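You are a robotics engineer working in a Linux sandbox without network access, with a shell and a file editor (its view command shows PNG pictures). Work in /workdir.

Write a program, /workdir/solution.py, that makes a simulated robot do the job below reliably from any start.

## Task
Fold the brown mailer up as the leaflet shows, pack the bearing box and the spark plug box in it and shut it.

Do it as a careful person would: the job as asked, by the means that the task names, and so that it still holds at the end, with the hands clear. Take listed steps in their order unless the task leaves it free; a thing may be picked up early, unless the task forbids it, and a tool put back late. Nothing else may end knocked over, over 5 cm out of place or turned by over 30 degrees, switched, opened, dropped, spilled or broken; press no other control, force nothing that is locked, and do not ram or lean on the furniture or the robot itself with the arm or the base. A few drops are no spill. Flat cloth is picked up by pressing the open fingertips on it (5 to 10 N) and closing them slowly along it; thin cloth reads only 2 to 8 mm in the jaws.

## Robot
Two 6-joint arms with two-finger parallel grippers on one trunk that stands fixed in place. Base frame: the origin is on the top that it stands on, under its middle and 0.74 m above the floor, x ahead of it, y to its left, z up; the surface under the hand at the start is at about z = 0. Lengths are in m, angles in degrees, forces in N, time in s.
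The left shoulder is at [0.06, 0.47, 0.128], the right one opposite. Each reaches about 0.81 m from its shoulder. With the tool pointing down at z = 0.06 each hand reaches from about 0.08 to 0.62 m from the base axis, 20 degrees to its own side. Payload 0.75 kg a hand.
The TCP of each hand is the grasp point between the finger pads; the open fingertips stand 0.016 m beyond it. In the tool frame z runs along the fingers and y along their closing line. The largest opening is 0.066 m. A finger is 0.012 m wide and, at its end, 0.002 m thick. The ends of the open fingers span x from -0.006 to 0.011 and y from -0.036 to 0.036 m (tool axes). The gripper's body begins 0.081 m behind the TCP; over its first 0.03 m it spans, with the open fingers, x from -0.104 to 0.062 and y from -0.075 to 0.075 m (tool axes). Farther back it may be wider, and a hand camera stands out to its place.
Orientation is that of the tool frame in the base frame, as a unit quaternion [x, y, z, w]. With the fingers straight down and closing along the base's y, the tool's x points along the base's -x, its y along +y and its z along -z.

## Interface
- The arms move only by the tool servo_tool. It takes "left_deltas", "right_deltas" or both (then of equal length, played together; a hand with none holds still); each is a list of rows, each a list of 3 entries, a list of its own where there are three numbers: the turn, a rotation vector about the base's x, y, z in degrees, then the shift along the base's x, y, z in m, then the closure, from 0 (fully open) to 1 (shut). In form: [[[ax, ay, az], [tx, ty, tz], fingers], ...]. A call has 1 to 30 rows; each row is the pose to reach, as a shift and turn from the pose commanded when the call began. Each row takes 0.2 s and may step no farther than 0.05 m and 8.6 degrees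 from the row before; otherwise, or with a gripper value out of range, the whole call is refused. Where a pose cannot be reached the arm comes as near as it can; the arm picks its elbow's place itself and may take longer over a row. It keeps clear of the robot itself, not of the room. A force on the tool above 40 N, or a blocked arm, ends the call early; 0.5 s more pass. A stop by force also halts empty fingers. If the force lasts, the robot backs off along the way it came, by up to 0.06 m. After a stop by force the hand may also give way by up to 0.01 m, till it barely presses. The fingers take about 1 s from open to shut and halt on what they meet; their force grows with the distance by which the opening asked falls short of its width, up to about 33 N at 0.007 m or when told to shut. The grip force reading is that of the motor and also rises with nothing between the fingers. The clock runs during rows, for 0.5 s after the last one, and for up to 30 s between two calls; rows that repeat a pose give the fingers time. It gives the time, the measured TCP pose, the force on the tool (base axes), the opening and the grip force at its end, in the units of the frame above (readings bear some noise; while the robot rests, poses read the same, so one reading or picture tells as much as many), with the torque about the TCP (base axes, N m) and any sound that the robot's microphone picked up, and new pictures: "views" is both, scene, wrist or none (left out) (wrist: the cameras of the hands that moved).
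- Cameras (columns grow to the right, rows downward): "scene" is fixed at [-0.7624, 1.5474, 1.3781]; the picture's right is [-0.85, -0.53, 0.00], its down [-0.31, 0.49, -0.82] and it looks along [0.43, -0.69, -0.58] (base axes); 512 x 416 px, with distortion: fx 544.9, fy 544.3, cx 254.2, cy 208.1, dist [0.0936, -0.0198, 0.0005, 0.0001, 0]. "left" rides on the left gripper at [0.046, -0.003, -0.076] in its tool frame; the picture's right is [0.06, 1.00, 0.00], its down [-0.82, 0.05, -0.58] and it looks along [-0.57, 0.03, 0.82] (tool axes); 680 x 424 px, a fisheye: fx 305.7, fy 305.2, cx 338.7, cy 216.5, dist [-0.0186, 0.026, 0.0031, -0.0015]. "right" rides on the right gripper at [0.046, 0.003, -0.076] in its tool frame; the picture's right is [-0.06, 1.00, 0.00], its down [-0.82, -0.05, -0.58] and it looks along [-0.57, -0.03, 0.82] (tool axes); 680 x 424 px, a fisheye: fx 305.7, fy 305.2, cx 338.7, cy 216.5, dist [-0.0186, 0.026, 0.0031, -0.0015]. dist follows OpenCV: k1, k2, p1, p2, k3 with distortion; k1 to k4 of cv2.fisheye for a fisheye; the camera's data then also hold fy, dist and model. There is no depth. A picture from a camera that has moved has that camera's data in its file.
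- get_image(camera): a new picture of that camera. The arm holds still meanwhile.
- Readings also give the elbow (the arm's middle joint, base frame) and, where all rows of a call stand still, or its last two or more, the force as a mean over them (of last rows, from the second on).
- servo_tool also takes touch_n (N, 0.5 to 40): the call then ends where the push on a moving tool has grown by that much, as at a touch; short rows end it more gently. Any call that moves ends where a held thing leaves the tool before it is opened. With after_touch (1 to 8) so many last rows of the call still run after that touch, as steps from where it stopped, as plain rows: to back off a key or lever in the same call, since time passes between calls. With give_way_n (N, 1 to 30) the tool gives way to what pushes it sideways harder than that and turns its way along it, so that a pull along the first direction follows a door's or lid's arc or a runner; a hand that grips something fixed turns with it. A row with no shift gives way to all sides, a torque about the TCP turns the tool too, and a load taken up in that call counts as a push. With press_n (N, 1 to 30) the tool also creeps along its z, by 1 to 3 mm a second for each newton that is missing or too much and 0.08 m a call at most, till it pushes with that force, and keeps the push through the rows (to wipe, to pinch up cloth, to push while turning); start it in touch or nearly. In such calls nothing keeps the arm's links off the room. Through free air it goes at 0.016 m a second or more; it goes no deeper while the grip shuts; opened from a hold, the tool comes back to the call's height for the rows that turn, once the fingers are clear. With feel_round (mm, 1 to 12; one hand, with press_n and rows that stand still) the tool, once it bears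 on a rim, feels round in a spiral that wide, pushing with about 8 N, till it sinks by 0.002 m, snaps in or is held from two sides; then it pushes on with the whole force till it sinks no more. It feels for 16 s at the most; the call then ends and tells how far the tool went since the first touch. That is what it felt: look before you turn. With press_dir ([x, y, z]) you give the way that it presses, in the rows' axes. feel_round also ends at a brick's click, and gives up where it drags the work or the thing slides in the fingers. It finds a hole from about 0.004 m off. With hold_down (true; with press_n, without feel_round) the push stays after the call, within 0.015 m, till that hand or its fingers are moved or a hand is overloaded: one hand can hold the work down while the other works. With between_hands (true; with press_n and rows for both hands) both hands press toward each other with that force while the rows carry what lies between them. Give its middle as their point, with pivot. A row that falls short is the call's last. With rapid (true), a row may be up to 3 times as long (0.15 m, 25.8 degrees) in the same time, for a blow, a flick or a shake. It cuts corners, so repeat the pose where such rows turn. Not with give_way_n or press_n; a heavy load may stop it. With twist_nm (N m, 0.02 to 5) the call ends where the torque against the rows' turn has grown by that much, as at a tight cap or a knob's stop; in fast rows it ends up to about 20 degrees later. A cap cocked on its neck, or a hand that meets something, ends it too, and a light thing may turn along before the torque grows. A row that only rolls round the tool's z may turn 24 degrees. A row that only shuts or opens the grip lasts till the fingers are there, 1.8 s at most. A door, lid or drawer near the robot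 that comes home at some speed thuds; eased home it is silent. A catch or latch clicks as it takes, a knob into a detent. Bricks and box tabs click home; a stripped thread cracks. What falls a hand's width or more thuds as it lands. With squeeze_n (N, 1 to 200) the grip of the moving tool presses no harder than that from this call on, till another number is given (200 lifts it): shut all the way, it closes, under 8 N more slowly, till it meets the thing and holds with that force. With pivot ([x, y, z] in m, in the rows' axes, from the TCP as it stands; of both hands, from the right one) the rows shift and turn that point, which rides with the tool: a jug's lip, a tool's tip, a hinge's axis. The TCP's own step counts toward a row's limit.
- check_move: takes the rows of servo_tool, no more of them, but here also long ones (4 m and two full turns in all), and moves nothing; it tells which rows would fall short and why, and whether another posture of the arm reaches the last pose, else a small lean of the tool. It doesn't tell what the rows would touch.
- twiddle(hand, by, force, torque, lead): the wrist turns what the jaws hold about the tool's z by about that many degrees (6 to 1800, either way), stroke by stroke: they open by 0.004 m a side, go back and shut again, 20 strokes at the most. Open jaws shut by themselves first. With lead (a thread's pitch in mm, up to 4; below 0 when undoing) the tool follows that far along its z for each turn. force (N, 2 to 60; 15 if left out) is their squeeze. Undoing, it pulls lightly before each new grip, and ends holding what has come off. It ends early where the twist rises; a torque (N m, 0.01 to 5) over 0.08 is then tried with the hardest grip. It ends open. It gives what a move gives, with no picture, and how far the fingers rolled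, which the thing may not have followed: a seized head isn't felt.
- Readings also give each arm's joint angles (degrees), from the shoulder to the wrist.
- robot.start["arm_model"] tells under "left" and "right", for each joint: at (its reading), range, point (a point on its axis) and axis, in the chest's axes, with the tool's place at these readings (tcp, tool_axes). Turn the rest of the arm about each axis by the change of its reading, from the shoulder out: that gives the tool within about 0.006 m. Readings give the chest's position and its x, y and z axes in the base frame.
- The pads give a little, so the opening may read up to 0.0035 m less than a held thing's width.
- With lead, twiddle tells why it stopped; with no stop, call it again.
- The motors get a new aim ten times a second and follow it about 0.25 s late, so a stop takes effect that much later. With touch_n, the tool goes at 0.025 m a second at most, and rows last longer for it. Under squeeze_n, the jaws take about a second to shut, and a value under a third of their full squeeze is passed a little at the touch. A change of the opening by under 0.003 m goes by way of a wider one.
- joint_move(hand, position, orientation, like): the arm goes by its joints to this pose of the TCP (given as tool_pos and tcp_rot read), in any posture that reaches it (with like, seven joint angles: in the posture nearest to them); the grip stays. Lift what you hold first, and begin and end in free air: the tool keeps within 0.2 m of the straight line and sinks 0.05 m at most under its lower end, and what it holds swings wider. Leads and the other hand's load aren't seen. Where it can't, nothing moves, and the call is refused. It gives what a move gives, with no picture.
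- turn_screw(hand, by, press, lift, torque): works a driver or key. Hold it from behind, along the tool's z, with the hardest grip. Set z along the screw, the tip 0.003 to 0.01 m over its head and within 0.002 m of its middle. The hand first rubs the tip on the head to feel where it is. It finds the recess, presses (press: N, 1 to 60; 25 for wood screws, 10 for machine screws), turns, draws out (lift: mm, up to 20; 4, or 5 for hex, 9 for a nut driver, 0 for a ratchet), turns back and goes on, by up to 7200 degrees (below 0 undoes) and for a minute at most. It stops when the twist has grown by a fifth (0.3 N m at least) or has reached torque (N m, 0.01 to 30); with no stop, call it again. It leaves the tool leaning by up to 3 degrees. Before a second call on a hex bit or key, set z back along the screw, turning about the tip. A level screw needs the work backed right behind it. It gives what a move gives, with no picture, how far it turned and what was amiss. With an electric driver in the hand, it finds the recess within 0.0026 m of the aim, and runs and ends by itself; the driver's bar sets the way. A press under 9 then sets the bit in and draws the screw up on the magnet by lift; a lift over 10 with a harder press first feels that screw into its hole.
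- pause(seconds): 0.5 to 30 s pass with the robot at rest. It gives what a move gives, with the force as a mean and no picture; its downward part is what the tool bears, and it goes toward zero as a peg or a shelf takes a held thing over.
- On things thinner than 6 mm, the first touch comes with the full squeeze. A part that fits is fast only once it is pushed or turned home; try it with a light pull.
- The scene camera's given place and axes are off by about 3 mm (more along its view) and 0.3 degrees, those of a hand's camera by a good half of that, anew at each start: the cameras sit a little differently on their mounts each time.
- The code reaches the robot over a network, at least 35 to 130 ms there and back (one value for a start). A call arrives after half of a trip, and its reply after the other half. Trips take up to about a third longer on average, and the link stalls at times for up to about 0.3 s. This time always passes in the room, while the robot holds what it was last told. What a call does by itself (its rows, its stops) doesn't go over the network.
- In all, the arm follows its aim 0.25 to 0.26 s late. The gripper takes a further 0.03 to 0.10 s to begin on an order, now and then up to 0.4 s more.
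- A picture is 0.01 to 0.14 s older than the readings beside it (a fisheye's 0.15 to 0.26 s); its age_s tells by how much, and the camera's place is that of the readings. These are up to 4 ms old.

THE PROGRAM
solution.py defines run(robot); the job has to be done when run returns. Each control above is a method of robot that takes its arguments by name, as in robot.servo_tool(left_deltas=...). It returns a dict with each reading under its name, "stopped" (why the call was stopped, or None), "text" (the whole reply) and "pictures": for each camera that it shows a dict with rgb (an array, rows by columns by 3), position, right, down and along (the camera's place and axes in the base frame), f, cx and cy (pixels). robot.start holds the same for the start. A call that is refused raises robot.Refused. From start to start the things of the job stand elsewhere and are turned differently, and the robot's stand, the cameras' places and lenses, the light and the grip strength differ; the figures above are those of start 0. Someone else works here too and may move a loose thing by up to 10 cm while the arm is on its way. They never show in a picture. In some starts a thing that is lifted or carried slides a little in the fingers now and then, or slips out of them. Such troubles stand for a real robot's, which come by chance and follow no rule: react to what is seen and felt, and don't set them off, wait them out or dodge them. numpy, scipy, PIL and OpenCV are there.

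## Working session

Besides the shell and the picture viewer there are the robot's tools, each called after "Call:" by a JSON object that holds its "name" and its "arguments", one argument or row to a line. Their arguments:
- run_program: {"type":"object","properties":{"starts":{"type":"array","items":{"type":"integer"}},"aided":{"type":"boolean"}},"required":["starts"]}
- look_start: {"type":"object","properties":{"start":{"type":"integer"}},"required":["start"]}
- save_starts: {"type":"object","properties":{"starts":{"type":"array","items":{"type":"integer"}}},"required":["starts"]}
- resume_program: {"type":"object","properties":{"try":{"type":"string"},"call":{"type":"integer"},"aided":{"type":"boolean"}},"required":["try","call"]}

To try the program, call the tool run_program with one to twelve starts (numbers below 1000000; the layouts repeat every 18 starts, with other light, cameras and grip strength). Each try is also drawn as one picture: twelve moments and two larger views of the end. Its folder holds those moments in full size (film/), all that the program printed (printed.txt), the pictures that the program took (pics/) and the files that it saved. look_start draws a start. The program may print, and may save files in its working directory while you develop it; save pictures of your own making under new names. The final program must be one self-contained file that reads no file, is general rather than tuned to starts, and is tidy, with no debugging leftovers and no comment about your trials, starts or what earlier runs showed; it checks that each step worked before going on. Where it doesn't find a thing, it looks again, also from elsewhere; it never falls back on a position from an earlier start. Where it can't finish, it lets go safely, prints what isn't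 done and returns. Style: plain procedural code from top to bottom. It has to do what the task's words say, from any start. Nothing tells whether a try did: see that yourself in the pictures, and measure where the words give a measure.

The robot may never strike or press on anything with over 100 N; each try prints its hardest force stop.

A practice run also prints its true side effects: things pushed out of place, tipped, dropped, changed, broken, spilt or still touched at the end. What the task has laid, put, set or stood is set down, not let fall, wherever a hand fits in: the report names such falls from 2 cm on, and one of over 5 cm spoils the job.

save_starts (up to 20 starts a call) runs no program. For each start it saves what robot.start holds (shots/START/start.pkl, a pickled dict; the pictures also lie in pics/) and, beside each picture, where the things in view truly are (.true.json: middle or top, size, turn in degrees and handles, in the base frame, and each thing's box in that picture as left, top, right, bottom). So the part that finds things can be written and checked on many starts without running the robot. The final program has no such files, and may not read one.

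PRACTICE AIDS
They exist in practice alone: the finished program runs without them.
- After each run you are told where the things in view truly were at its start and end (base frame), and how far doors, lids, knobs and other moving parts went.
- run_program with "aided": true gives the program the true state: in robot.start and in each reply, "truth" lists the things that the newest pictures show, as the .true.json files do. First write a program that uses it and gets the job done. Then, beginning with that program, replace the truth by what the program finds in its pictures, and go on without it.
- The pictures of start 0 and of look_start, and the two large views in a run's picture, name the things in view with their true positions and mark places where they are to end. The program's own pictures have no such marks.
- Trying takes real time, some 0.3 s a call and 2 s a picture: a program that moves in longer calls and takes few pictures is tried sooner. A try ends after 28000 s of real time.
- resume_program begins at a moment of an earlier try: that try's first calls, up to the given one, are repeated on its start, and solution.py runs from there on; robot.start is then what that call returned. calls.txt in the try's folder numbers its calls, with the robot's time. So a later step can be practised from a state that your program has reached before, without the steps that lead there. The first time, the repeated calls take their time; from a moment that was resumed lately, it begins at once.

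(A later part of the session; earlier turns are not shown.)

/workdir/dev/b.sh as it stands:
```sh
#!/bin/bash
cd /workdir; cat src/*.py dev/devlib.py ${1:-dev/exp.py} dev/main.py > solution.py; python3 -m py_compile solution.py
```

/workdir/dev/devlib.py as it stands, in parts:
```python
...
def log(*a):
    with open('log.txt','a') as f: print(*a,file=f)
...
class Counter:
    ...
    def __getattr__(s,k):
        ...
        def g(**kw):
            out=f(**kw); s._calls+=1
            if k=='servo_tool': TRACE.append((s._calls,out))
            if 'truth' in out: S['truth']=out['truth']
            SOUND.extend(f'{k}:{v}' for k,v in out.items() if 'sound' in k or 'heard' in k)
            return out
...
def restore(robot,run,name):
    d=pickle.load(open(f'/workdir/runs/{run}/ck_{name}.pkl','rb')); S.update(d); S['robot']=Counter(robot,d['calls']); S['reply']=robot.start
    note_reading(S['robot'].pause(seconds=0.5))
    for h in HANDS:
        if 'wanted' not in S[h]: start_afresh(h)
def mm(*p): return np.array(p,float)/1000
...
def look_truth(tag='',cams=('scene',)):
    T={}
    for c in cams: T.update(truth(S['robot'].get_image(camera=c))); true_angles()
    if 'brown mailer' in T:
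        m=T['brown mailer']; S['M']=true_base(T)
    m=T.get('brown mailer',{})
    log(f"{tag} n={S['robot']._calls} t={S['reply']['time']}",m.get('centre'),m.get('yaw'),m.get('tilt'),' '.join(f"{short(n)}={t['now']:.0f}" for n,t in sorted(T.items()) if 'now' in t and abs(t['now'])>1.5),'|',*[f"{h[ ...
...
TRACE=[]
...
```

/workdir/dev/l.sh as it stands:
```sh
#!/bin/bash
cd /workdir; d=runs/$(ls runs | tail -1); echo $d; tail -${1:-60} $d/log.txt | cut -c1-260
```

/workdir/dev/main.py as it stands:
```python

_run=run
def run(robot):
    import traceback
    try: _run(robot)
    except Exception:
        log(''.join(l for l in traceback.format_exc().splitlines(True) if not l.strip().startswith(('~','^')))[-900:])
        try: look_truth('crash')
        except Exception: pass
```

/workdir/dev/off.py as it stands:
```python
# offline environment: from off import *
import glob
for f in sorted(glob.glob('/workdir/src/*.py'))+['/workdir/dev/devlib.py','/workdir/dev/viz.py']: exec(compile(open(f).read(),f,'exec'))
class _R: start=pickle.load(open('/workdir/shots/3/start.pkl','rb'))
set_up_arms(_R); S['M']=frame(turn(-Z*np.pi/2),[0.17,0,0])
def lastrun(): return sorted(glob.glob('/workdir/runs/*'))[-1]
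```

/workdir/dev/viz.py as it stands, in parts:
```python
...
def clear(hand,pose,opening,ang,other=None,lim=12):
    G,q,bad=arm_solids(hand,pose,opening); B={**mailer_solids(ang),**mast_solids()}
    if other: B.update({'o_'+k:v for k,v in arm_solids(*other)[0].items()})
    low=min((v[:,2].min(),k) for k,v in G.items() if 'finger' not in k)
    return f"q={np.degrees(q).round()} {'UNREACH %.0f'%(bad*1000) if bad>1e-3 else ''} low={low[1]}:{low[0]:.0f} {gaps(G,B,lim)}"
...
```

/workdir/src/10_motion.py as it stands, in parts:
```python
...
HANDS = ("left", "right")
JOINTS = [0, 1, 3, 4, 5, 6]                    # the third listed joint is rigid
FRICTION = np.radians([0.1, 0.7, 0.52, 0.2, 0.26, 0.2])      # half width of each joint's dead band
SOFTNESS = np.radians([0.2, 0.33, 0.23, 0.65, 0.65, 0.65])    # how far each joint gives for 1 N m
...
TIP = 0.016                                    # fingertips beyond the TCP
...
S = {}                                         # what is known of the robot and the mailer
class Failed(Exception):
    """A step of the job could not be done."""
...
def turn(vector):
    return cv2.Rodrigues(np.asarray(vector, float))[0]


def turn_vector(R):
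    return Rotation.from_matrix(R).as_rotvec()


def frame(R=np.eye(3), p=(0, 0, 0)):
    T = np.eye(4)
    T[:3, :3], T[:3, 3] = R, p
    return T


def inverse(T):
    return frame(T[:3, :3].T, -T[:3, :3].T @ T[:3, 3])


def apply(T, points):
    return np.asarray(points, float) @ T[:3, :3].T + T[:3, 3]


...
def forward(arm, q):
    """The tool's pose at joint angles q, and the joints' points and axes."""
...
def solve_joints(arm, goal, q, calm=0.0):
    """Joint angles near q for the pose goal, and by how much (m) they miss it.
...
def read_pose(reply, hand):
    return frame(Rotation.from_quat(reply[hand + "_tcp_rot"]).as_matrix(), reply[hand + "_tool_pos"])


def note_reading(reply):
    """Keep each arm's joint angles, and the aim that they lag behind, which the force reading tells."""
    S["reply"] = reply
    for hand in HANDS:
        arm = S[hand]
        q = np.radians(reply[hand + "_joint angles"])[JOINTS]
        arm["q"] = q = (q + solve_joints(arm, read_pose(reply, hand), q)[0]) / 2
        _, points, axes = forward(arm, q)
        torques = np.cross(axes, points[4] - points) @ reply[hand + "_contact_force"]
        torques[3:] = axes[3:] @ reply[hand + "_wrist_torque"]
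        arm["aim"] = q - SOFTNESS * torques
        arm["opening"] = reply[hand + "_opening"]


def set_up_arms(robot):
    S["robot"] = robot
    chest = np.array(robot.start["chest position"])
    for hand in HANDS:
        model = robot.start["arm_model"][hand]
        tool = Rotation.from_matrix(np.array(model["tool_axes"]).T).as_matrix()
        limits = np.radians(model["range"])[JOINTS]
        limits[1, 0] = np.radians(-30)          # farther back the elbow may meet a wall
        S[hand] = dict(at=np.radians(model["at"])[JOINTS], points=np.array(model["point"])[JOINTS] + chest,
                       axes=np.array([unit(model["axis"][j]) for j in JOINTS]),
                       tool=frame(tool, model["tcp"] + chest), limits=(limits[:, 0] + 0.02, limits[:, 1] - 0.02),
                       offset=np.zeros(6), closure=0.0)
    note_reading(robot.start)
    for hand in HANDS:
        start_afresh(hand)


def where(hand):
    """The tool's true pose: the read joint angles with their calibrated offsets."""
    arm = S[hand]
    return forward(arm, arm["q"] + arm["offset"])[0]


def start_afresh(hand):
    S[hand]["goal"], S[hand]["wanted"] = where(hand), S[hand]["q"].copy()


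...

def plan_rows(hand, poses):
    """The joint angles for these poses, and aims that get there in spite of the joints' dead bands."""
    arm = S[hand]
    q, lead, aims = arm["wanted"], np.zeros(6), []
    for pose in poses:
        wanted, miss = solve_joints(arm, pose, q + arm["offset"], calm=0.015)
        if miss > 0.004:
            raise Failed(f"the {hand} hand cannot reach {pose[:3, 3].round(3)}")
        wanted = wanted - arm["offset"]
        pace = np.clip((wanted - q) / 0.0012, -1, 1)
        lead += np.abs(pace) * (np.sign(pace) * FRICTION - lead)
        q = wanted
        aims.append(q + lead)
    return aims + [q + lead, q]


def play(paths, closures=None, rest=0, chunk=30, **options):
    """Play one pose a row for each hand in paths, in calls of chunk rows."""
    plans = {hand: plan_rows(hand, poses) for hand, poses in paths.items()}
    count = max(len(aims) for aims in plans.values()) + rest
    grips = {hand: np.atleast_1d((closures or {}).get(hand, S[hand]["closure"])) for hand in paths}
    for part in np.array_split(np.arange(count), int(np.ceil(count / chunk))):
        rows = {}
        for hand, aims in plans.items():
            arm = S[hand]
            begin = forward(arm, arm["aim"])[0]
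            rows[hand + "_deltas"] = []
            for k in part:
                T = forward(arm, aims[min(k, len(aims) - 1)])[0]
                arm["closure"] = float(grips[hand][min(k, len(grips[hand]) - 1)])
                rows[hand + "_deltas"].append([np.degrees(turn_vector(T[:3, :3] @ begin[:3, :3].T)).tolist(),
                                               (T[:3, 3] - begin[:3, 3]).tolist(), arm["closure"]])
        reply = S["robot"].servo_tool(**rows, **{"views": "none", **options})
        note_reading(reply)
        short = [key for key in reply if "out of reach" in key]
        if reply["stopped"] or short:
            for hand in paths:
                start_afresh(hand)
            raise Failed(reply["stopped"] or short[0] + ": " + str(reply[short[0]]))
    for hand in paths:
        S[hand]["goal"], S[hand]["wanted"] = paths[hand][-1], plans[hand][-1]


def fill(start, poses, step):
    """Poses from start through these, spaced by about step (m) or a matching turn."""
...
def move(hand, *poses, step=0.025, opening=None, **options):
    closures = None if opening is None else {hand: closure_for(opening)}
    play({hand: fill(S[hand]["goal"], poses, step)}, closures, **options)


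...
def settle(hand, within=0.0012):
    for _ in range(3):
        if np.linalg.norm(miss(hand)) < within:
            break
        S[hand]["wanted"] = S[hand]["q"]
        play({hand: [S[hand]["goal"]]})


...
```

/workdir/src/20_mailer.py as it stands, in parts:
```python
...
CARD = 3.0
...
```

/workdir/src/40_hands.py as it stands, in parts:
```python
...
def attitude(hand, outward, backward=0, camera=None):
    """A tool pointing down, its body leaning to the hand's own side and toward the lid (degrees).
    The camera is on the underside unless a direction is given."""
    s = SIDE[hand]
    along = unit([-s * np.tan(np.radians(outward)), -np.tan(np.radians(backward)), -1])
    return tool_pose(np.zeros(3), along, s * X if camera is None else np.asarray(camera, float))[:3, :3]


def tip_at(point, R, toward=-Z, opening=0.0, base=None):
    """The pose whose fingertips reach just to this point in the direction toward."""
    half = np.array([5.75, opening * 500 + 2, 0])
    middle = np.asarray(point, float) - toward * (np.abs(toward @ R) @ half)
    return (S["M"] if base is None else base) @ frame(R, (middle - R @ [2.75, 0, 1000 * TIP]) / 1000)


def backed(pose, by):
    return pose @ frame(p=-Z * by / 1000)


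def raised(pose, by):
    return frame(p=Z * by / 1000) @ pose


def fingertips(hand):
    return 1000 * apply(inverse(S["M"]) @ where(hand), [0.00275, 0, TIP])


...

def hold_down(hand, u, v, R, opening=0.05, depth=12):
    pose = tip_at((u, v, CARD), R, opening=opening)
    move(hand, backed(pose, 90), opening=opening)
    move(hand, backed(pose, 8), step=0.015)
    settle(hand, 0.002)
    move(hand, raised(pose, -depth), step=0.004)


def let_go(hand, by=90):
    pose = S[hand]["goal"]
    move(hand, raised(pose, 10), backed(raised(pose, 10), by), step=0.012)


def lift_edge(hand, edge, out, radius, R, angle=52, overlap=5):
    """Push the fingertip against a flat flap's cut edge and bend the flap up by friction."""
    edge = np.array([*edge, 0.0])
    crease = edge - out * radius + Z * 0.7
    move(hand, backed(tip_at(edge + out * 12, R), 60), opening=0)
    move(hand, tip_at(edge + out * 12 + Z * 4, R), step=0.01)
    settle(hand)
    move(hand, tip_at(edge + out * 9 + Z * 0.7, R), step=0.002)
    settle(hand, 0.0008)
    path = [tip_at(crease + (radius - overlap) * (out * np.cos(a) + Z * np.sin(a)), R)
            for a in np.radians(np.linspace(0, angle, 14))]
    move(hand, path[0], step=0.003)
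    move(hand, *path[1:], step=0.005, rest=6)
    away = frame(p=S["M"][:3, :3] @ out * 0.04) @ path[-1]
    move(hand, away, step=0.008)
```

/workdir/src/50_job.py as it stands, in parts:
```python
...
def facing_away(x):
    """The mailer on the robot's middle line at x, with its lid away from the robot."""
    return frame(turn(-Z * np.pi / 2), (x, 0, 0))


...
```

```bash
cd /workdir && dev/l.sh
```

```text
runs/019_start7
start n=45 t=71.0 [0.175, 0.055, 0.002] 107.0 0  | l:[0. 0. 0.] r:[0. 0. 0.]
Traceback (most recent call last):
  File "solution.py", line 510, in run
    try: _run(robot)
  File "solution.py", line 500, in run
    drag(W,(0.02,-0.05,0),0)
  File "solution.py", line 494, in drag
    both([0],50,0.025); both([0],8,0.01); TRACE.clear(); both([0],3-depth,0.003)
  File "solution.py", line 493, in both
    def both(ks,z,step,**kw): play({h:fill(S[h]['goal'],[pose(h,k,z) for k in ks],step) for h in HANDS},{h:1.0 for h in HANDS},**kw)
  File "solution.py", line 187, in play
    raise Failed(reply["stopped"] or short[0] + ": " + str(reply[short[0]]))
<run_path>.Failed: stopped in row 6 (left hand): the force on the tool passed its limit at 46 N (the readings are from after the stop); the commanded pose is now the measured one

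crash n=49 t=77.4 [0.175, 0.055, 0.002] 107.0 0  | l:[0. 0. 0.] r:[0. 0. 0.]
```

```bash
cd /workdir && python3 - <<'EOF'
s=open('src/10_motion.py').read()
a=s.index('def plan_rows'); b=s.index('def play(')
s=s[:a]+'''def plan_rows(hand, poses, push):
    """Joint aims that bring the tool to these poses in spite of the joints' dead bands and make it push
    with this force (N), and the joint angles at the end."""
    arm = S[hand]
    q, lead, aims = arm["wanted"], np.zeros(6), []
    for k, pose in enumerate(poses):
        wanted, miss = solve_joints(arm, pose, q + arm["offset"], calm=0.015)
        if miss > 0.004:
            raise Failed(f"the {hand} hand cannot reach {pose[:3, 3].round(3)}")
        T, points, axes = forward(arm, wanted)
        force = arm["push"] + (push - arm["push"]) * min(1, (k + 1) / min(3, len(poses)))
        load = SOFTNESS * (np.cross(axes, apply(T, Z * TIP) - points) @ force)
        pace = np.clip((wanted - arm["offset"] - q) / 0.0012, -1, 1)
        lead += np.abs(pace) * (np.sign(pace) * FRICTION - lead)
        q = wanted - arm["offset"]
        aims.append(q + load + lead)
    return aims + [q + load + lead, q + load], q


'''+s[b:]
s=s.replace('def play(paths, closures=None, rest=0, chunk=30, **options):','def play(paths, closures=None, push=(0, 0, 0), rest=0, chunk=30, **options):')
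s=s.replace('''    plans = {hand: plan_rows(hand, poses) for hand, poses in paths.items()}
''','''    plans, ends = {}, {}
    for hand, poses in paths.items():
        plans[hand], ends[hand] = plan_rows(hand, poses, np.asarray(push, float))
''').replace('''        S[hand]["goal"], S[hand]["wanted"] = paths[hand][-1], plans[hand][-1]''','''        S[hand].update(goal=paths[hand][-1], wanted=ends[hand], push=np.asarray(push, float))''')
s=s.replace('''    S[hand]["goal"], S[hand]["wanted"] = where(hand), S[hand]["q"].copy()''','''    S[hand].update(goal=where(hand), wanted=S[hand]["q"], push=np.zeros(3))''')
open('src/10_motion.py','w').write(s)
s=open('src/40_hands.py').read()
a=s.index('def hold_down'); b=s.index('def let_go')
s=s[:a]+'''def press(hands, force):
    """Let fingertips that hover just over something sink on it and push down with this force (N)."""
    for _ in range(4):
        before = {hand: where(hand)[2, 3] for hand in hands}
        play({hand: [raised(S[hand]["goal"], -0.7), raised(S[hand]["goal"], -1.4)] for hand in hands},
             push=-Z * min(force, 4))
        for hand in hands:
            S[hand]["goal"] = raised(S[hand]["goal"], 1000 * miss(hand)[2])
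            S[hand]["wanted"] = S[hand]["q"]
        if all(before[hand] - where(hand)[2, 3] < 0.0007 for hand in hands):
            break
    play({hand: [S[hand]["goal"]] * 3 for hand in hands}, push=-Z * force)


def hold_down(hand, u, v, R, opening=0.05, force=12):
    pose = tip_at((u, v, CARD + 2), R, opening=opening)
    move(hand, backed(pose, 90), opening=opening)
    move(hand, backed(pose, 6), step=0.015)
    move(hand, pose, step=0.003)
    press([hand], force)


'''+s[b:]
open('src/40_hands.py','w').write(s)
s=open('dev/devlib.py').read().replace("if 'wanted' not in S[h]","if 'push' not in S[h]"); open('dev/devlib.py','w').write(s)
EOF
cat > dev/exp.py <<'EOF'
def drag(pts,shift,deg,force=4,cam=None,lean_=20):
    M=S['M']; mid=apply(M,np.mean(pts,0)/1000); P_=dict(zip(HANDS,sorted([apply(M,np.array(p)/1000) for p in pts],key=lambda p:-p[1])))
    dz={h:0 for h in HANDS}
    def pose(h,k,z):
        b=facing_away(0); b[:3,3]=mid+np.array(shift)*k+turn(Z*np.radians(deg)*k)@(P_[h]-mid)
        return tip_at((0,0,z+dz[h]),attitude(h,lean_,0,cam),base=b)
    def both(ks,z,step,**kw): play({h:fill(S[h]['goal'],[pose(h,k,z) for k in ks],step) for h in HANDS},{h:1.0 for h in HANDS},**kw)
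    both([0],50,0.025); both([0],11,0.01); both([0],5,0.003); TRACE.clear(); press(HANDS,force)
    for h in HANDS: dz[h]=1000*(S[h]['goal'][2,3]-pose(h,0,3)[2,3])
    both(np.linspace(0,1,15),3,0.02,chunk=6,push=-Z*force); log('dz',np.array(list(dz.values())),'end',[miss(h)*1000 for h in HANDS]); log('  ',[[np.round(r[h+'_contact_force']).astype(int).tolist() for h in HANDS] for c,r in TRACE]); both([1],8,0.003); both([1],50,0.02)
    look_truth('drag'); log('   got',(apply(S['M'],np.mean(pts,0)/1000)-mid)*1000,np.degrees(turn_vector(S['M'][:3,:3]@M[:3,:3].T))[2],'of',shift,deg)
def run(robot):
    restore(robot,'006_start7','cal'); look_truth('start')
    W=[(-195,0,0),(195,0,0)]; E=[(-118,85,0),(118,-85,0)]; E2=[(118,85,0),(-118,-85,0)]
    drag(W,(0.02,-0.05,0),0)
    drag(W,(0,0,0),-35)
    drag(W,(0,0,0),35,force=7)
    drag(E,(0,0,0),35,cam=-Y)
    drag(E,(0,0,0),20,cam=-Y,force=2)
    drag([(-105,180,0),(118,-85,0)],(0,0,0),35)
EOF
dev/b.sh
```

```text
(no output)
```

Call:
{"name": "resume_program", "arguments": {
  "try": "runs/006_start7",
  "call": 43,
  "aided": true
}}

```text
start 7: the program ran to its end; ended at 80 s after 8 calls; force stops 1, the hardest at 54 N; side effects: mailer right inner is still touched; mailer left inner is still touched; picture: runs/020_start7/film.png
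truly, at the start (base frame, m): brown mailer middle [0.175, 0.055, 0.002], turned 107.0 degrees; bearing box middle [0.296, 0.347, 0.009], turned -43.0 degrees; brown mailer inside top [0.171, 0.053, 0.003], turned 107.0 degrees; spark plug box middle [0.167, -0.367, 0.011], turned 121.0 degrees; brown mailer left front ear middle [0.291, -0.03, 0.002], turned to -0.0 degrees (shut 90.0, open 0.0); brown mailer left wall top middle [0.222, -0.098, 0.002], turned to 0.0 degrees (shut 90.0, open 0.0); brown mailer left inner wall middle [0.232, -0.131, 0.002], turned to 0.0 degrees (shut 90.0, open 0.0); brown mailer left outer wall middle [0.211, -0.065, 0.002], turned to -0.0 degrees (shut 90.0, open 0.0); brown mailer right front ear middle [0.224, 0.19, 0.002], turned to -0.0 degrees (shut 90.0, open 0.0); brown mailer front wall middle [0.259, 0.08, 0.002], turned to 0.0 degrees (shut 90.0, open 0.0); brown mailer left back ear middle [0.126, -0.081, 0.002], turned to 0.0 degrees (shut 90.0, open 0.0); brown mailer right wall top middle [0.128, 0.207, 0.002], turned to 0.0 degrees (shut 90.0, open 0.0); brown mailer right outer wall middle [0.138, 0.174, 0.002], turned to -0.0 degrees (shut 90.0, open 0.0); brown mailer right inner wall middle [0.118, 0.24, 0.002], turned to 0.0 degrees (shut 90.0, open 0.0); brown mailer back wall middle [0.09, 0.029, 0.002], turned to -0.0 degrees (shut 90.0, open 0.0); brown mailer left lid wing middle [0.038, -0.097, 0.002], turned to 0.0 degrees (shut 90.0, open 0.0)
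truly, at the end (base frame, m): brown mailer middle [0.175, 0.054, 0.002], turned 107.0 degrees; bearing box middle [0.296, 0.347, 0.009], turned -43.0 degrees; brown mailer inside top [0.171, 0.053, 0.003], turned 107.0 degrees; spark plug box middle [0.167, -0.367, 0.011], turned 121.0 degrees; brown mailer left inner wall middle [0.232, -0.131, 0.002], turned to 0.1 degrees (shut 90.0, open 0.0); brown mailer right inner wall middle [0.118, 0.24, 0.002], turned to 0.3 degrees (shut 90.0, open 0.0); brown mailer right wall top middle [0.128, 0.207, 0.002], turned to -0.3 degrees (shut 90.0, open 0.0); brown mailer left wall top middle [0.222, -0.098, 0.002], turned to -0.1 degrees (shut 90.0, open 0.0); brown mailer right outer wall middle [0.138, 0.174, 0.002], turned to -0.0 degrees (shut 90.0, open 0.0); brown mailer left outer wall middle [0.212, -0.065, 0.002], turned to -0.0 degrees (shut 90.0, open 0.0); brown mailer right back ear middle [0.058, 0.139, 0.002], turned to 0.0 degrees (shut 90.0, open 0.0); brown mailer left back ear middle [0.126, -0.081, 0.002], turned to 0.0 degrees (shut 90.0, open 0.0); brown mailer right front ear middle [0.224, 0.19, 0.002], turned to 0.0 degrees (shut 90.0, open 0.0); brown mailer left front ear middle [0.291, -0.03, 0.002], turned to -0.0 degrees (shut 90.0, open 0.0); brown mailer right lid wing middle [-0.023, 0.104, 0.002], turned to -0.0 degrees (shut 90.0, open 0.0); brown mailer left lid wing middle [0.039, -0.097, 0.002], turned to 0.0 degrees (shut 90.0, open 0.0)
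truly, parts that move: brown mailer left front ear turns from 90 (shut) to 0 (open) degrees: -0 at the start, -0 to -0 on the way, -0 at the end; brown mailer left wall top turns from 90 (shut) to 0 (open) degrees: 0 at the start, -0.1 to 0 on the way, -0.1 at the end; brown mailer left inner wall turns from 90 (shut) to 0 (open) degrees: 0 at the start, 0 to 0.1 on the way, 0.1 at the end; brown mailer left outer wall turns from 90 (shut) to 0 (open) degrees: -0 at the start, -0 to -0 on the way, -0 at the end; brown mailer right front ear turns from 90 (shut) to 0 (open) degrees: -0 at the start, -0 to -0 on the way, 0 at the end; brown mailer front wall turns from 90 (shut) to 0 (open) degrees: 0 at the start, 0 to 0 on the way, 0 at the end; brown mailer left back ear turns from 90 (shut) to 0 (open) degrees: 0 at the start, 0 to 0 on the way, 0 at the end; brown mailer right wall top turns from 90 (shut) to 0 (open) degrees: 0 at the start, -0.3 to 0 on the way, -0.3 at the end
```

```bash
cd /workdir && dev/l.sh
```

```text
runs/020_start7
start n=45 t=71.0 [0.175, 0.055, 0.002] 107.0 0  | l:[0. 0. 0.] r:[0. 0. 0.]
Traceback (most recent call last):
  File "solution.py", line 531, in run
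    try: _run(robot)
  File "solution.py", line 521, in run
    drag(W,(0.02,-0.05,0),0)
  File "solution.py", line 514, in drag
    both([0],50,0.025); both([0],11,0.01); both([0],5,0.003); TRACE.clear(); press(HANDS,force)
  File "solution.py", line 336, in press
    play({hand: [raised(S[hand]["goal"], -0.7), raised(S[hand]["goal"], -1.4)] for hand in hands},
  File "solution.py", line 192, in play
    raise Failed(reply["stopped"] or short[0] + ": " + str(reply[short[0]]))
<run_path>.Failed: stopped in row 4 (left hand): the force on the tool passed its limit at 54 N (the readings are from after the stop); the commanded pose is now the measured one

crash n=51 t=79.5 [0.175, 0.054, 0.002] 107.0 0  | l:[0. 0. 0.] r:[0. 0. 0.]
```

```bash
cd /workdir && cat >> dev/main.py <<'EOF'
    pickle.dump((ALL,{h:S[h] for h in HANDS}),open('all.pkl','wb'))
EOF
python3 - <<'EOF'
s=open('/workdir/dev/devlib.py').read()
s=s.replace("            if k=='servo_tool': TRACE","            ALL.append((s._calls,k,kw,{a:b for a,b in out.items() if a not in('pictures','truth')}))\n            if k=='servo_tool': TRACE")+"ALL=[]\n"
open('/workdir/dev/devlib.py','w').write(s)
EOF
cat > dev/exp.py <<'EOF'
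def raw(h,d,n=2):
    r=S['robot'].servo_tool(**{h+'_deltas':[[[0,0,0],list(np.array(d)/1000),1.0]]*n},views='none'); note_reading(r)
    a=S[h]; T=forward(a,a['aim']+a['offset'])[0]
    log(d,'tip',fingertips(h),'aim',1000*apply(inverse(S['M'])@T,[0.00275,0,TIP]),'F',r[h+'_contact_force'],r[h+'_wrist_torque'],np.degrees(a['q']).round(2).tolist(),r['stopped'] or '')
    return np.linalg.norm(r[h+'_contact_force'])
def run(robot):
    restore(robot,'006_start7','cal'); look_truth('start'); S['M']=facing_away(0.12)
    for u in (-240,-80):
        move('left',tip_at((u,0,40),attitude('left',20)),opening=0); move('left',tip_at((u,0,8),attitude('left',20)),step=0.005); settle('left')
        for k in range(14):
            if raw('left',(0,0,-1.5))>27: break
        for k in range(7): raw('left',(0,0,2))
        start_afresh('left'); move('left',tip_at((u,0,40),attitude('left',20)))
EOF
dev/b.sh
```

```text
(no output)
```

Call:
{"name": "resume_program", "arguments": {
  "try": "runs/006_start7",
  "call": 43,
  "aided": false
}}

```text
start 7: the program ran to its end; ended at 124 s after 49 calls; force stops 0; side effects: none; picture: runs/021_start7/film.png
truly, at the start (base frame, m): brown mailer middle [0.175, 0.055, 0.002], turned 107.0 degrees; bearing box middle [0.296, 0.347, 0.009], turned -43.0 degrees; brown mailer inside top [0.171, 0.053, 0.003], turned 107.0 degrees; spark plug box middle [0.167, -0.367, 0.011], turned 121.0 degrees; brown mailer left front ear middle [0.291, -0.03, 0.002], turned to -0.0 degrees (shut 90.0, open 0.0); brown mailer left wall top middle [0.222, -0.098, 0.002], turned to 0.0 degrees (shut 90.0, open 0.0); brown mailer left inner wall middle [0.232, -0.131, 0.002], turned to 0.0 degrees (shut 90.0, open 0.0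); brown mailer left outer wall middle [0.211, -0.065, 0.002], turned to -0.0 degrees (shut 90.0, open 0.0); brown mailer right front ear middle [0.224, 0.19, 0.002], turned to -0.0 degrees (shut 90.0, open 0.0); brown mailer front wall middle [0.259, 0.08, 0.002], turned to 0.0 degrees (shut 90.0, open 0.0); brown mailer left back ear middle [0.126, -0.081, 0.002], turned to 0.0 degrees (shut 90.0, open 0.0); brown mailer right wall top middle [0.128, 0.207, 0.002], turned to 0.0 degrees (shut 90.0, open 0.0); brown mailer right outer wall middle [0.138, 0.174, 0.002], turned to -0.0 degrees (shut 90.0, open 0.0); brown mailer right inner wall middle [0.118, 0.24, 0.002], turned to 0.0 degrees (shut 90.0, open 0.0); brown mailer back wall middle [0.09, 0.029, 0.002], turned to -0.0 degrees (shut 90.0, open 0.0); brown mailer left lid wing middle [0.038, -0.097, 0.002], turned to 0.0 degrees (shut 90.0, open 0.0)
truly, at the end (base frame, m): brown mailer middle [0.174, 0.059, 0.002], turned 107.0 degrees; bearing box middle [0.296, 0.347, 0.009], turned -43.0 degrees; brown mailer inside top [0.17, 0.058, 0.003], turned 107.0 degrees; spark plug box middle [0.167, -0.367, 0.011], turned 121.0 degrees; brown mailer back wall middle [0.09, 0.033, 0.002], turned to 0.0 degrees (shut 90.0, open 0.0); brown mailer right back ear middle [0.057, 0.143, 0.002], turned to 0.0 degrees (shut 90.0, open 0.0); brown mailer right outer wall middle [0.137, 0.178, 0.002], turned to 0.0 degrees (shut 90.0, open 0.0); brown mailer lid middle [0.008, 0.007, 0.002], turned to 0.0 degrees (shut 90.0, open 0.0); brown mailer right wall top middle [0.127, 0.211, 0.002], turned to -0.0 degrees (shut 90.0, open 0.0); brown mailer front wall middle [0.258, 0.085, 0.002], turned to 0.0 degrees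 (shut 90.0, open 0.0); brown mailer right lid wing middle [-0.024, 0.107, 0.002], turned to 0.0 degrees (shut 90.0, open 0.0); brown mailer left back ear middle [0.126, -0.077, 0.002], turned to 0.0 degrees (shut 90.0, open 0.0); brown mailer right front ear middle [0.223, 0.194, 0.002], turned to -0.0 degrees (shut 90.0, open 0.0); brown mailer right inner wall middle [0.117, 0.244, 0.002], turned to 0.0 degrees (shut 90.0, open 0.0); brown mailer left outer wall middle [0.211, -0.061, 0.002], turned to -0.0 degrees (shut 90.0, open 0.0); brown mailer left lid wing middle [0.039, -0.094, 0.002], turned to 0.0 degrees (shut 90.0, open 0.0)
truly, parts that move: brown mailer left front ear turns from 90 (shut) to 0 (open) degrees: -0 at the start, -0 to -0 on the way, -0 at the end; brown mailer left wall top turns from 90 (shut) to 0 (open) degrees: 0 at the start, 0 to 0 on the way, -0 at the end; brown mailer left inner wall turns from 90 (shut) to 0 (open) degrees: 0 at the start, 0 to 0 on the way, -0 at the end; brown mailer left outer wall turns from 90 (shut) to 0 (open) degrees: -0 at the start, -0 to -0 on the way, -0 at the end; brown mailer right front ear turns from 90 (shut) to 0 (open) degrees: -0 at the start, -0 to -0 on the way, -0 at the end; brown mailer front wall turns from 90 (shut) to 0 (open) degrees: 0 at the start, 0 to 0 on the way, 0 at the end; brown mailer left back ear turns from 90 (shut) to 0 (open) degrees: 0 at the start, 0 to 0 on the way, 0 at the end; brown mailer right wall top turns from 90 (shut) to 0 (open) degrees: 0 at the start, -0.4 to 0 on the way, -0 at the end
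```

```bash
cd /workdir && dev/l.sh
```

```text
runs/021_start7
start n=45 t=71.0 None None None  | l:[0. 0. 0.] r:[0. 0. 0.]
(0, 0, -1.5) tip [-238.8    0.8   10.3] aim [-238.4    0.9   10. ] F [1.5, 1.7, 1.2] [0.24, 0.15, -0.02] [69.53, -17.0, 152.72, 13.62, 28.5, -29.43] 
(0, 0, -1.5) tip [-237.5    1.4   10.7] aim [-239.6    0.6    8.2] F [1.5, -1.1, 5.5] [0.34, 0.14, -0.1] [69.53, -16.96, 152.67, 13.74, 28.2, -29.68] 
(0, 0, -1.5) tip [-237.1    1.8   10.6] aim [-239.4    0.8    7.5] F [1.1, 0.5, 7.0] [0.34, 0.1, -0.13] [69.53, -16.93, 152.76, 13.82, 27.84, -29.69] 
(0, 0, -1.5) tip [-236.7    1.8    9.6] aim [-239.5    1.1    6.3] F [-0.8, -1.3, 7.1] [0.31, 0.1, -0.1] [69.61, -16.71, 152.91, 14.0, 27.31, -29.92] 
(0, 0, -1.5) tip [-237.1    1.7    8. ] aim [-240.1    0.7    4.6] F [0.6, -1.1, 7.4] [0.29, 0.09, -0.1] [69.54, -16.39, 153.06, 14.4, 26.95, -30.36] 
(0, 0, -1.5) tip [-237.2    1.7    6.7] aim [-240.2    0.6    3.3] F [1.1, -1.1, 7.6] [0.35, 0.12, -0.09] [69.54, -16.12, 153.19, 14.65, 26.55, -30.58] 
(0, 0, -1.5) tip [-236.8    1.7    4.9] aim [-240.     0.6    1.2] F [-0.2, -0.5, 8.3] [0.31, 0.05, -0.09] [69.63, -15.62, 153.28, 14.87, 25.97, -30.73] 
(0, 0, -1.5) tip [-237.2    1.6    3. ] aim [-240.3    0.8   -0.3] F [-0.7, -1.3, 7.5] [0.29, 0.1, -0.13] [69.63, -15.23, 153.48, 15.18, 25.43, -31.05] 
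(0, 0, -1.5) tip [-236.8    1.9    2.4] aim [-241.6    0.2   -2.9] F [0.5, 0.1, 12.2] [0.35, 0.13, -0.09] [69.65, -15.08, 153.57, 15.37, 25.04, -31.24] 
(0, 0, -1.5) tip [-236.2    2.1    2.3] aim [-242.2    0.1   -4.9] F [-1.4, 3.1, 17.7] [0.39, 0.15, -0.1] [69.59, -15.02, 153.65, 15.88, 24.68, -31.97] 
(0, 0, -1.5) tip [-235.6    2.4    2.3] aim [-242.9   -0.3   -6.4] F [-0.1, 4.7, 21.3] [0.4, 0.14, -0.1] [69.58, -15.01, 153.75, 16.09, 24.3, -32.06] 
(0, 0, -1.5) tip [-234.6    3.1    2.1] aim [-243.1   -0.2   -8.4] F [-0.5, 7.9, 26.3] [0.42, 0.14, -0.1] [69.57, -14.94, 153.9, 16.48, 23.62, -32.42] 
(0, 0, 2) tip [-234.7    3.     2.1] aim [-240.9    0.3   -5. ] F [0.0, 5.6, 17.0] [-0.15, -0.07, 0.08] [69.62, -14.94, 153.9, 16.38, 23.62, -32.27] 
(0, 0, 2) tip [-235.     3.     2.1] aim [-237.9    1.6    0.1] F [1.0, -1.8, 3.1] [-0.43, -0.15, 0.12] [69.72, -14.91, 153.74, 15.68, 23.97, -31.38] 
(0, 0, 2) tip [-236.6    2.1    2.1] aim [-237.4    1.7    2.1] F [0.2, -1.9, -1.3] [-0.36, -0.15, 0.13] [69.65, -15.02, 153.67, 15.49, 24.71, -31.45] 
(0, 0, 2) tip [-238.4    1.5    2.3] aim [-238.     1.7    3.6] F [-1.0, -2.4, -4.0] [-0.35, -0.13, 0.09] [69.52, -15.22, 153.58, 15.23, 25.57, -31.35] 
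(0, 0, 2) tip [-240.4    0.7    2.3] aim [-238.4    1.4    5.2] F [-0.3, -1.2, -7.0] [-0.34, -0.13, 0.09] [69.43, -15.38, 153.52, 14.94, 26.4, -31.11] 
(0, 0, 2) tip [-242.2    0.1    2.3] aim [-239.1    1.     6.1] F [1.3, -0.6, -9.2] [-0.31, -0.1, 0.09] [69.51, -15.54, 153.5, 14.23, 27.01, -30.1] 
(0, 0, 2) tip [-242.7   -0.2    3.4] aim [-238.9    1.2    7.6] F [-0.3, 0.2, -9.6] [-0.26, -0.09, 0.08] [69.48, -15.84, 153.42, 14.09, 27.51, -29.96] 
(0, 0, -1.5) tip [-80.1   0.3  10.5] aim [-80.7   0.3   8.2] F [-0.1, 0.1, 2.6] [0.36, 0.05, -0.04] [79.3, 9.16, 122.38, 6.05, 31.14, -13.23] 
(0, 0, -1.5) tip [-79.5   0.1  10.7] aim [-79.3  -0.    8.2] F [-0.2, 4.0, 2.8] [0.33, 0.12, -0.02] [79.35, 9.17, 122.37, 6.09, 31.01, -13.27] 
(0, 0, -1.5) tip [-78.3   0.4  10.5] aim [-79.6   0.6   5.9] F [-1.2, 2.9, 4.9] [0.35, 0.11, -0.04] [79.37, 9.31, 122.25, 6.03, 30.78, -13.21] 
(0, 0, -1.5) tip [-77.9   0.6   9.9] aim [-80.8   0.2   4.3] F [-0.1, -1.0, 5.7] [0.33, 0.02, -0.09] [79.36, 9.38, 122.38, 6.09, 30.39, -13.29] 
(0, 0, -1.5) tip [-77.8   0.6   8.1] aim [-79.8   0.3   3.2] F [-0.3, 0.8, 5.2] [0.38, 0.0, -0.07] [79.35, 9.67, 122.37, 6.19, 30.23, -13.42] 
(0, 0, -1.5) tip [-77.5   0.7   7.5] aim [-79.8   0.3   2.2] F [-0.1, 0.4, 5.5] [0.37, 0.01, -0.1] [79.34, 9.79, 122.38, 6.21, 30.05, -13.5] 
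(0, 0, -1.5) tip [-77.4   0.7   6.4] aim [-79.6   0.4   1.3] F [-0.4, 0.8, 5.4] [0.36, -0.02, -0.08] [79.35, 9.96, 122.41, 6.27, 29.85, -13.51] 
(0, 0, -1.5) tip [-76.9   1.3   5.1] aim [-79.5   1.1   0.2] F [-0.3, -1.2, 5.1] [0.35, 0.0, -0.06] [79.3, 10.19, 122.43, 6.24, 29.5, -13.54] 
(0, 0, -1.5) tip [-76.6   1.4   3.9] aim [-80.5   0.8  -3.5] F [0.0, -0.8, 7.5] [0.34, 0.03, -0.08] [79.31, 10.4, 122.46, 6.24, 29.21, -13.5] 
(0, 0, -1.5) tip [-75.6   1.5   4.1] aim [-80.6   1.2  -4.8] F [-1.0, -1.4, 9.0] [0.37, 0.04, -0.08] [79.3, 10.41, 122.47, 6.46, 28.93, -13.85] 
(0, 0, -1.5) tip [-75.1   1.7   4.2] aim [-80.6   0.7  -6.1] F [0.1, -0.4, 10.5] [0.42, 0.04, -0.09] [79.28, 10.42, 122.5, 6.52, 28.72, -13.91] 
(0, 0, -1.5) tip [-74.9   1.6   3.8] aim [-84.7   0.1 -13. ] F [-0.4, -1.4, 17.1] [0.46, 0.0, -0.02] [79.32, 10.42, 122.67, 6.59, 28.31, -13.88] 
(0, 0, -1.5) tip [-74.4   1.8   3.6] aim [-83.3   0.2 -12.4] F [-0.3, 0.6, 16.3] [0.4, 0.0, -0.06] [79.31, 10.48, 122.69, 6.65, 28.11, -13.94] 
(0, 0, -1.5) tip [-73.5   2.    4. ] aim [-82.4   0.5 -13.7] F [-1.0, 3.8, 18.1] [0.44, 0.08, -0.09] [79.31, 10.47, 122.69, 6.67, 27.83, -13.97] 
(0, 0, 2) tip [-73.3   2.1   4.1] aim [-79.8   0.5  -8.5] F [-0.2, 4.7, 12.6] [-0.13, 0.01, -0.01] [79.31, 10.48, 122.67, 6.68, 27.79, -13.98] 
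(0, 0, 2) tip [-73.4   2.    4. ] aim [-78.5   0.9  -4.8] F [-0.3, 2.7, 8.6] [-0.29, -0.07, 0.1] [79.31, 10.48, 122.67, 6.68, 27.84, -13.93] 
(0, 0, 2) tip [-73.4   2.    4. ] aim [-76.5   1.4  -0.5] F [-0.2, 1.4, 4.2] [-0.44, -0.03, 0.06] [79.31, 10.48, 122.67, 6.68, 27.85, -13.92] 
(0, 0, 2) tip [-74.4   1.8   3.8] aim [-77.3   0.6   0.5] F [1.4, -0.9, 2.9] [-0.42, -0.02, 0.09] [79.31, 10.5, 122.56, 6.59, 28.35, -13.88] 
(0, 0, 2) tip [-75.3   1.6   4.2] aim [-77.3   1.5   2.7] F [-0.4, -1.8, 1.1] [-0.39, -0.06, 0.06] [79.31, 10.41, 122.5, 6.43, 28.76, -13.74] 
(0, 0, 2) tip [-76.9   1.    3.9] aim [-77.7   0.7   4. ] F [0.5, -0.7, -0.5] [-0.39, -0.02, 0.1] [79.33, 10.38, 122.46, 6.33, 29.33, -13.61] 
(0, 0, 2) tip [-77.5   0.9   3.9] aim [-78.2   1.    5.6] F [0.3, -4.4, -2.2] [-0.35, -0.05, 0.08] [79.31, 10.36, 122.4, 6.36, 29.63, -13.65] 
```

```bash
cd /workdir/dev && cat > t8.py <<'EOF'
from off import *
np.set_printoptions(precision=2)
ALL_,A=pickle.load(open('/workdir/runs/021_start7/all.pkl','rb')); h='left'; arm=A[h]
segs=[];cur=None
for i,(c,k,kw,r) in enumerate(ALL_):
    rows=kw.get('left_deltas')
    if rows and len(rows)==2 and rows[0][0]==[0,0,0]:
        if cur is None: cur=[]; segs.append(cur); d=np.zeros(3)
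        d=d+rows[0][1]; cur.append((d,r))
    else: cur=None
for seg in segs:
    q0=np.radians(seg[0][1]['left_joint angles'])[JOINTS]; T0=forward(arm,q0)[0]; E=[];TA=[]
    for d,r in seg:
        q=np.radians(r['left_joint angles'])[JOINTS]; q=(q+solve_joints(arm,read_pose(r,h),q)[0])/2
        aim=solve_joints(arm,frame(p=d-seg[0][0])@T0,q0)[0]; T,pts,ax=forward(arm,q); F=r['left_contact_force']; Tq=r['left_wrist_torque']
        e=np.degrees(q-aim); t1=np.cross(ax,pts[4]-pts)@F; t2=np.cross(ax,T[:3,3]-pts)@F; t3=ax@Tq
        print(e[[1,2,4]],'w',t1[[1,2]],'tcp',t2[[1,2,4]],'T',t3[[1,4]]); E.append(e); TA.append((t1,t2,t3))
    E=np.array(E); TA=np.array(TA)
    for j in (1,2,4):
        for cols in ((0,),(0,2),(1,2)) if j<3 else ((2,),(1,2)):
            B=np.c_[TA[:,cols,j],np.ones(len(E))]; c=np.linalg.lstsq(B,E[:,j],rcond=None)[0]; print(j,cols,c,(B@c-E[:,j]).std().round(3))
EOF
python3 t8.py | grep -v "^\[.*w" ; python3 t8.py | head -19
```

```text
1 (0,) [ 0.3  -0.21] 0.181
1 (0, 2) [ 0.33  0.26 -0.2 ] 0.169
1 (1, 2) [ 0.33  0.46 -0.12] 0.099
2 (0,) [0.12 0.11] 0.085
2 (0, 2) [ 0.1  -0.15  0.1 ] 0.078
2 (1, 2) [ 0.09 -0.13  0.12] 0.064
4 (2,) [ 0.84 -0.13] 0.146
4 (1, 2) [ 0.18  0.94 -0.09] 0.137
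1 (0,) [0.23 0.03] 0.109
1 (0, 2) [0.25 0.18 0.04] 0.096
1 (1, 2) [0.22 0.15 0.04] 0.149
2 (0,) [ 0.13 -0.29] 0.122
2 (0, 2) [ 0.15  0.18 -0.27] 0.109
2 (1, 2) [ 0.11  0.14 -0.3 ] 0.119
4 (2,) [ 1.05 -0.06] 0.116
4 (1, 2) [-0.05  1.04 -0.07] 0.115
[0.   0.02 0.  ] w [-0.31 -0.02] tcp [-0.17  0.11  0.06] T [0.28 0.28]
[-0.28 -0.17  0.14] w [-0.84 -1.49] tcp [-1.46 -2.1  -0.62] T [0.37 0.38]
[-0.59 -0.21  0.24] w [-1.26 -1.45] tcp [-1.65 -1.84 -0.4 ] T [0.35 0.36]
[-0.69 -0.19  0.15] w [-1.18 -1.68] tcp [-1.78 -2.27 -0.5 ] T [0.33 0.33]
[-0.71 -0.17  0.24] w [-1.21 -1.79] tcp [-1.88 -2.46 -0.63] T [0.3  0.31]
[-0.78 -0.16  0.29] w [-1.23 -1.86] tcp [-1.95 -2.58 -0.69] T [0.37 0.37]
[-0.62 -0.19  0.16] w [-1.45 -1.77] tcp [-2.01 -2.33 -0.49] T [0.31 0.3 ]
[-0.57 -0.11  0.07] w [-1.26 -1.72] tcp [-1.88 -2.34 -0.52] T [0.31 0.32]
[-0.77 -0.15  0.14] w [-2.17 -2.44] tcp [-2.9  -3.18 -0.68] T [0.37 0.38]
[-1.07 -0.18  0.23] w [-3.42 -2.75] tcp [-3.84 -3.16 -0.29] T [0.42 0.42]
[-1.41 -0.21  0.3 ] w [-4.14 -3.21] tcp [-4.59 -3.67 -0.4 ] T [0.42 0.42]
[-1.7  -0.17  0.08] w [-5.26 -3.47] tcp [-5.47 -3.68 -0.16] T [0.44 0.44]
[-1.22 -0.01 -0.53] w [-3.43 -2.16] tcp [-3.5  -2.23 -0.06] T [-0.16 -0.18]
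[-0.72 -0.02 -0.79] w [-0.39 -1.07] tcp [-0.96 -1.65 -0.56] T [-0.46 -0.46]
[-0.37  0.07 -0.64] w [ 0.38 -0.16] tcp [ 0.11 -0.43 -0.25] T [-0.39 -0.4 ]
[-0.1   0.15 -0.4 ] w [0.87 0.37] tcp [ 0.74  0.24 -0.07] T [-0.37 -0.38]
[ 0.19  0.26 -0.16] w [1.33 1.17] tcp [1.52 1.37 0.19] T [-0.36 -0.37]
[ 0.48  0.4  -0.15] w [1.72 1.62] tcp [2.02 1.92 0.21] T [-0.33 -0.33]
[ 0.61  0.5  -0.25] w [1.68 2.01] tcp [2.25 2.58 0.52] T [-0.28 -0.28]
```

```bash
cd /workdir && python3 - <<'EOF'
s=open('src/10_motion.py').read()
a=s.index('def plan_rows'); b=s.index('def play(')
s=s[:a]+'''def plan_rows(hand, poses):
    """Joint aims that bring the tool to these poses in spite of the joints' dead bands."""
    arm = S[hand]
    q, lead, aims = arm["wanted"], np.zeros(6), []
    for pose in poses:
        wanted, miss = solve_joints(arm, pose, q + arm["offset"], calm=0.015)
        if miss > 0.004:
            raise Failed(f"the {hand} hand cannot reach {pose[:3, 3].round(3)}")
        pace = np.clip((wanted - arm["offset"] - q) / 0.0012, -1, 1)
        lead += np.abs(pace) * (np.sign(pace) * FRICTION - lead)
        q = wanted - arm["offset"]
        aims.append(q + lead)
    return aims + [q + lead, q]


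'''+s[b:]
s=s.replace('push=(0, 0, 0), rest=0, chunk=30, **options):','touching=False, rest=0, chunk=30, **options):')
s=s.replace('''    plans, ends = {}, {}
    for hand, poses in paths.items():
        plans[hand], ends[hand] = plan_rows(hand, poses, np.asarray(push, float))
''','''    plans = {hand: plan_rows(hand, poses) for hand, poses in paths.items()}
''').replace('''wanted=ends[hand], push=np.asarray(push, float))''','''wanted=plans[hand][-1])''')
s=s.replace(''', push=np.zeros(3))''',''')''')
s=s.replace('''                T = forward(arm, aims[min(k, len(aims) - 1)])[0]
''','''                arm["aim"], arm["touching"] = aims[min(k, len(aims) - 1)], touching
                T = forward(arm, arm["aim"])[0]
''')
s=s.replace('''        arm["aim"] = q - SOFTNESS * torques
''','''        if not arm["touching"] and (np.abs(SOFTNESS * torques)[1:3] < 1.6 * FRICTION[1:3]).all():
            arm["aim"] = q - SOFTNESS * torques
''').replace("closure=0.0)","closure=0.0, touching=False, aim=np.radians(model[\"at\"])[JOINTS])")
s=s.replace('''            for hand in paths:
                start_afresh(hand)
            raise''','''            for hand in paths:
                S[hand]["aim"] = S[hand]["q"]
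                start_afresh(hand)
            raise''')
s=s.replace("and the aim that they lag behind, which the force reading tells.","and in free air the aim that they lag behind, which the force tells.")
open('src/10_motion.py','w').write(s)
s=open('src/40_hands.py').read()
a=s.index('def press('); b=s.index('def lift_edge')
s=s[:a]+'''def pressing(force):
    return dict(touching=True, press_n=force, press_dir=[0, 0, -1])


def hold_down(hand, u, v, R, opening=0.05, force=10):
    pose = tip_at((u, v, CARD + 2), R, opening=opening)
    move(hand, backed(pose, 90), opening=opening)
    move(hand, backed(pose, 6), step=0.015)
    move(hand, pose, step=0.003)
    play({hand: [pose] * 8}, hold_down=True, **pressing(force))


def let_go(hand, by=90):
    pose = raised(S[hand]["goal"], 14)
    move(hand, pose, step=0.007)
    move(hand, backed(pose, by), step=0.02)


'''+s[b:]
open('src/40_hands.py','w').write(s)
s=open('dev/devlib.py').read().replace("        if 'push' not in S[h]: start_afresh(h)","        if 'wanted' not in S[h]: start_afresh(h)").replace("    note_reading(S['robot'].pause(seconds=0.5))\n","    for h in HANDS: S[h].setdefault('touching',False)\n    note_reading(S['robot'].pause(seconds=0.5))\n"); open('dev/devlib.py','w').write(s)
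s=open('dev/exp.py').read()
EOF
cat > dev/exp.py <<'EOF'
def drag(pts,shift,deg,force=3,cam=None,lean_=20):
    M=S['M']; mid=apply(M,np.mean(pts,0)/1000); P_=dict(zip(HANDS,sorted([apply(M,np.array(p)/1000) for p in pts],key=lambda p:-p[1])))
    def pose(h,k,z):
        b=facing_away(0); b[:3,3]=mid+np.array(shift)*k+turn(Z*np.radians(deg)*k)@(P_[h]-mid)
        return tip_at((0,0,z),attitude(h,lean_,0,cam),base=b)
    def both(ks,z,step,**kw): play({h:fill(S[h]['goal'],[pose(h,k,z) for k in ks],step) for h in HANDS},{h:1.0 for h in HANDS},**kw)
    both([0],50,0.025); both([0],11,0.01); both([0],5,0.003); TRACE.clear()
    try:
        both([0]*5,5,0.003,**pressing(force)); both(np.linspace(0,1,20),5,0.02,**pressing(force))
    finally: log('end',[miss(h)*1000 for h in HANDS],[[np.round(r[h+'_contact_force']).astype(int).tolist() for h in HANDS] for c,r in TRACE])
    both([1],20,0.007); both([1],50,0.02)
    look_truth('drag'); log('   got',(apply(S['M'],np.mean(pts,0)/1000)-mid)*1000,np.degrees(turn_vector(S['M'][:3,:3]@M[:3,:3].T))[2],'of',shift,deg)
def run(robot):
    restore(robot,'006_start7','cal'); look_truth('start')
    W=[(-195,0,0),(195,0,0)]; E=[(-118,85,0),(118,-85,0)]; E2=[(118,85,0),(-118,-85,0)]
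    drag(W,(0.02,-0.05,0),0); log(TRACE[1][1]['text'][:1200])
    drag(W,(0,0,0),-35)
    drag(W,(0,0,0),35,force=6)
    drag(E,(0,0,0),35,cam=-Y)
    drag(E,(0,0,0),20,cam=-Y,force=1)
    drag([(-105,180,0),(118,-85,0)],(0,0,0),35)
EOF
dev/b.sh
```

```text
(no output)
```

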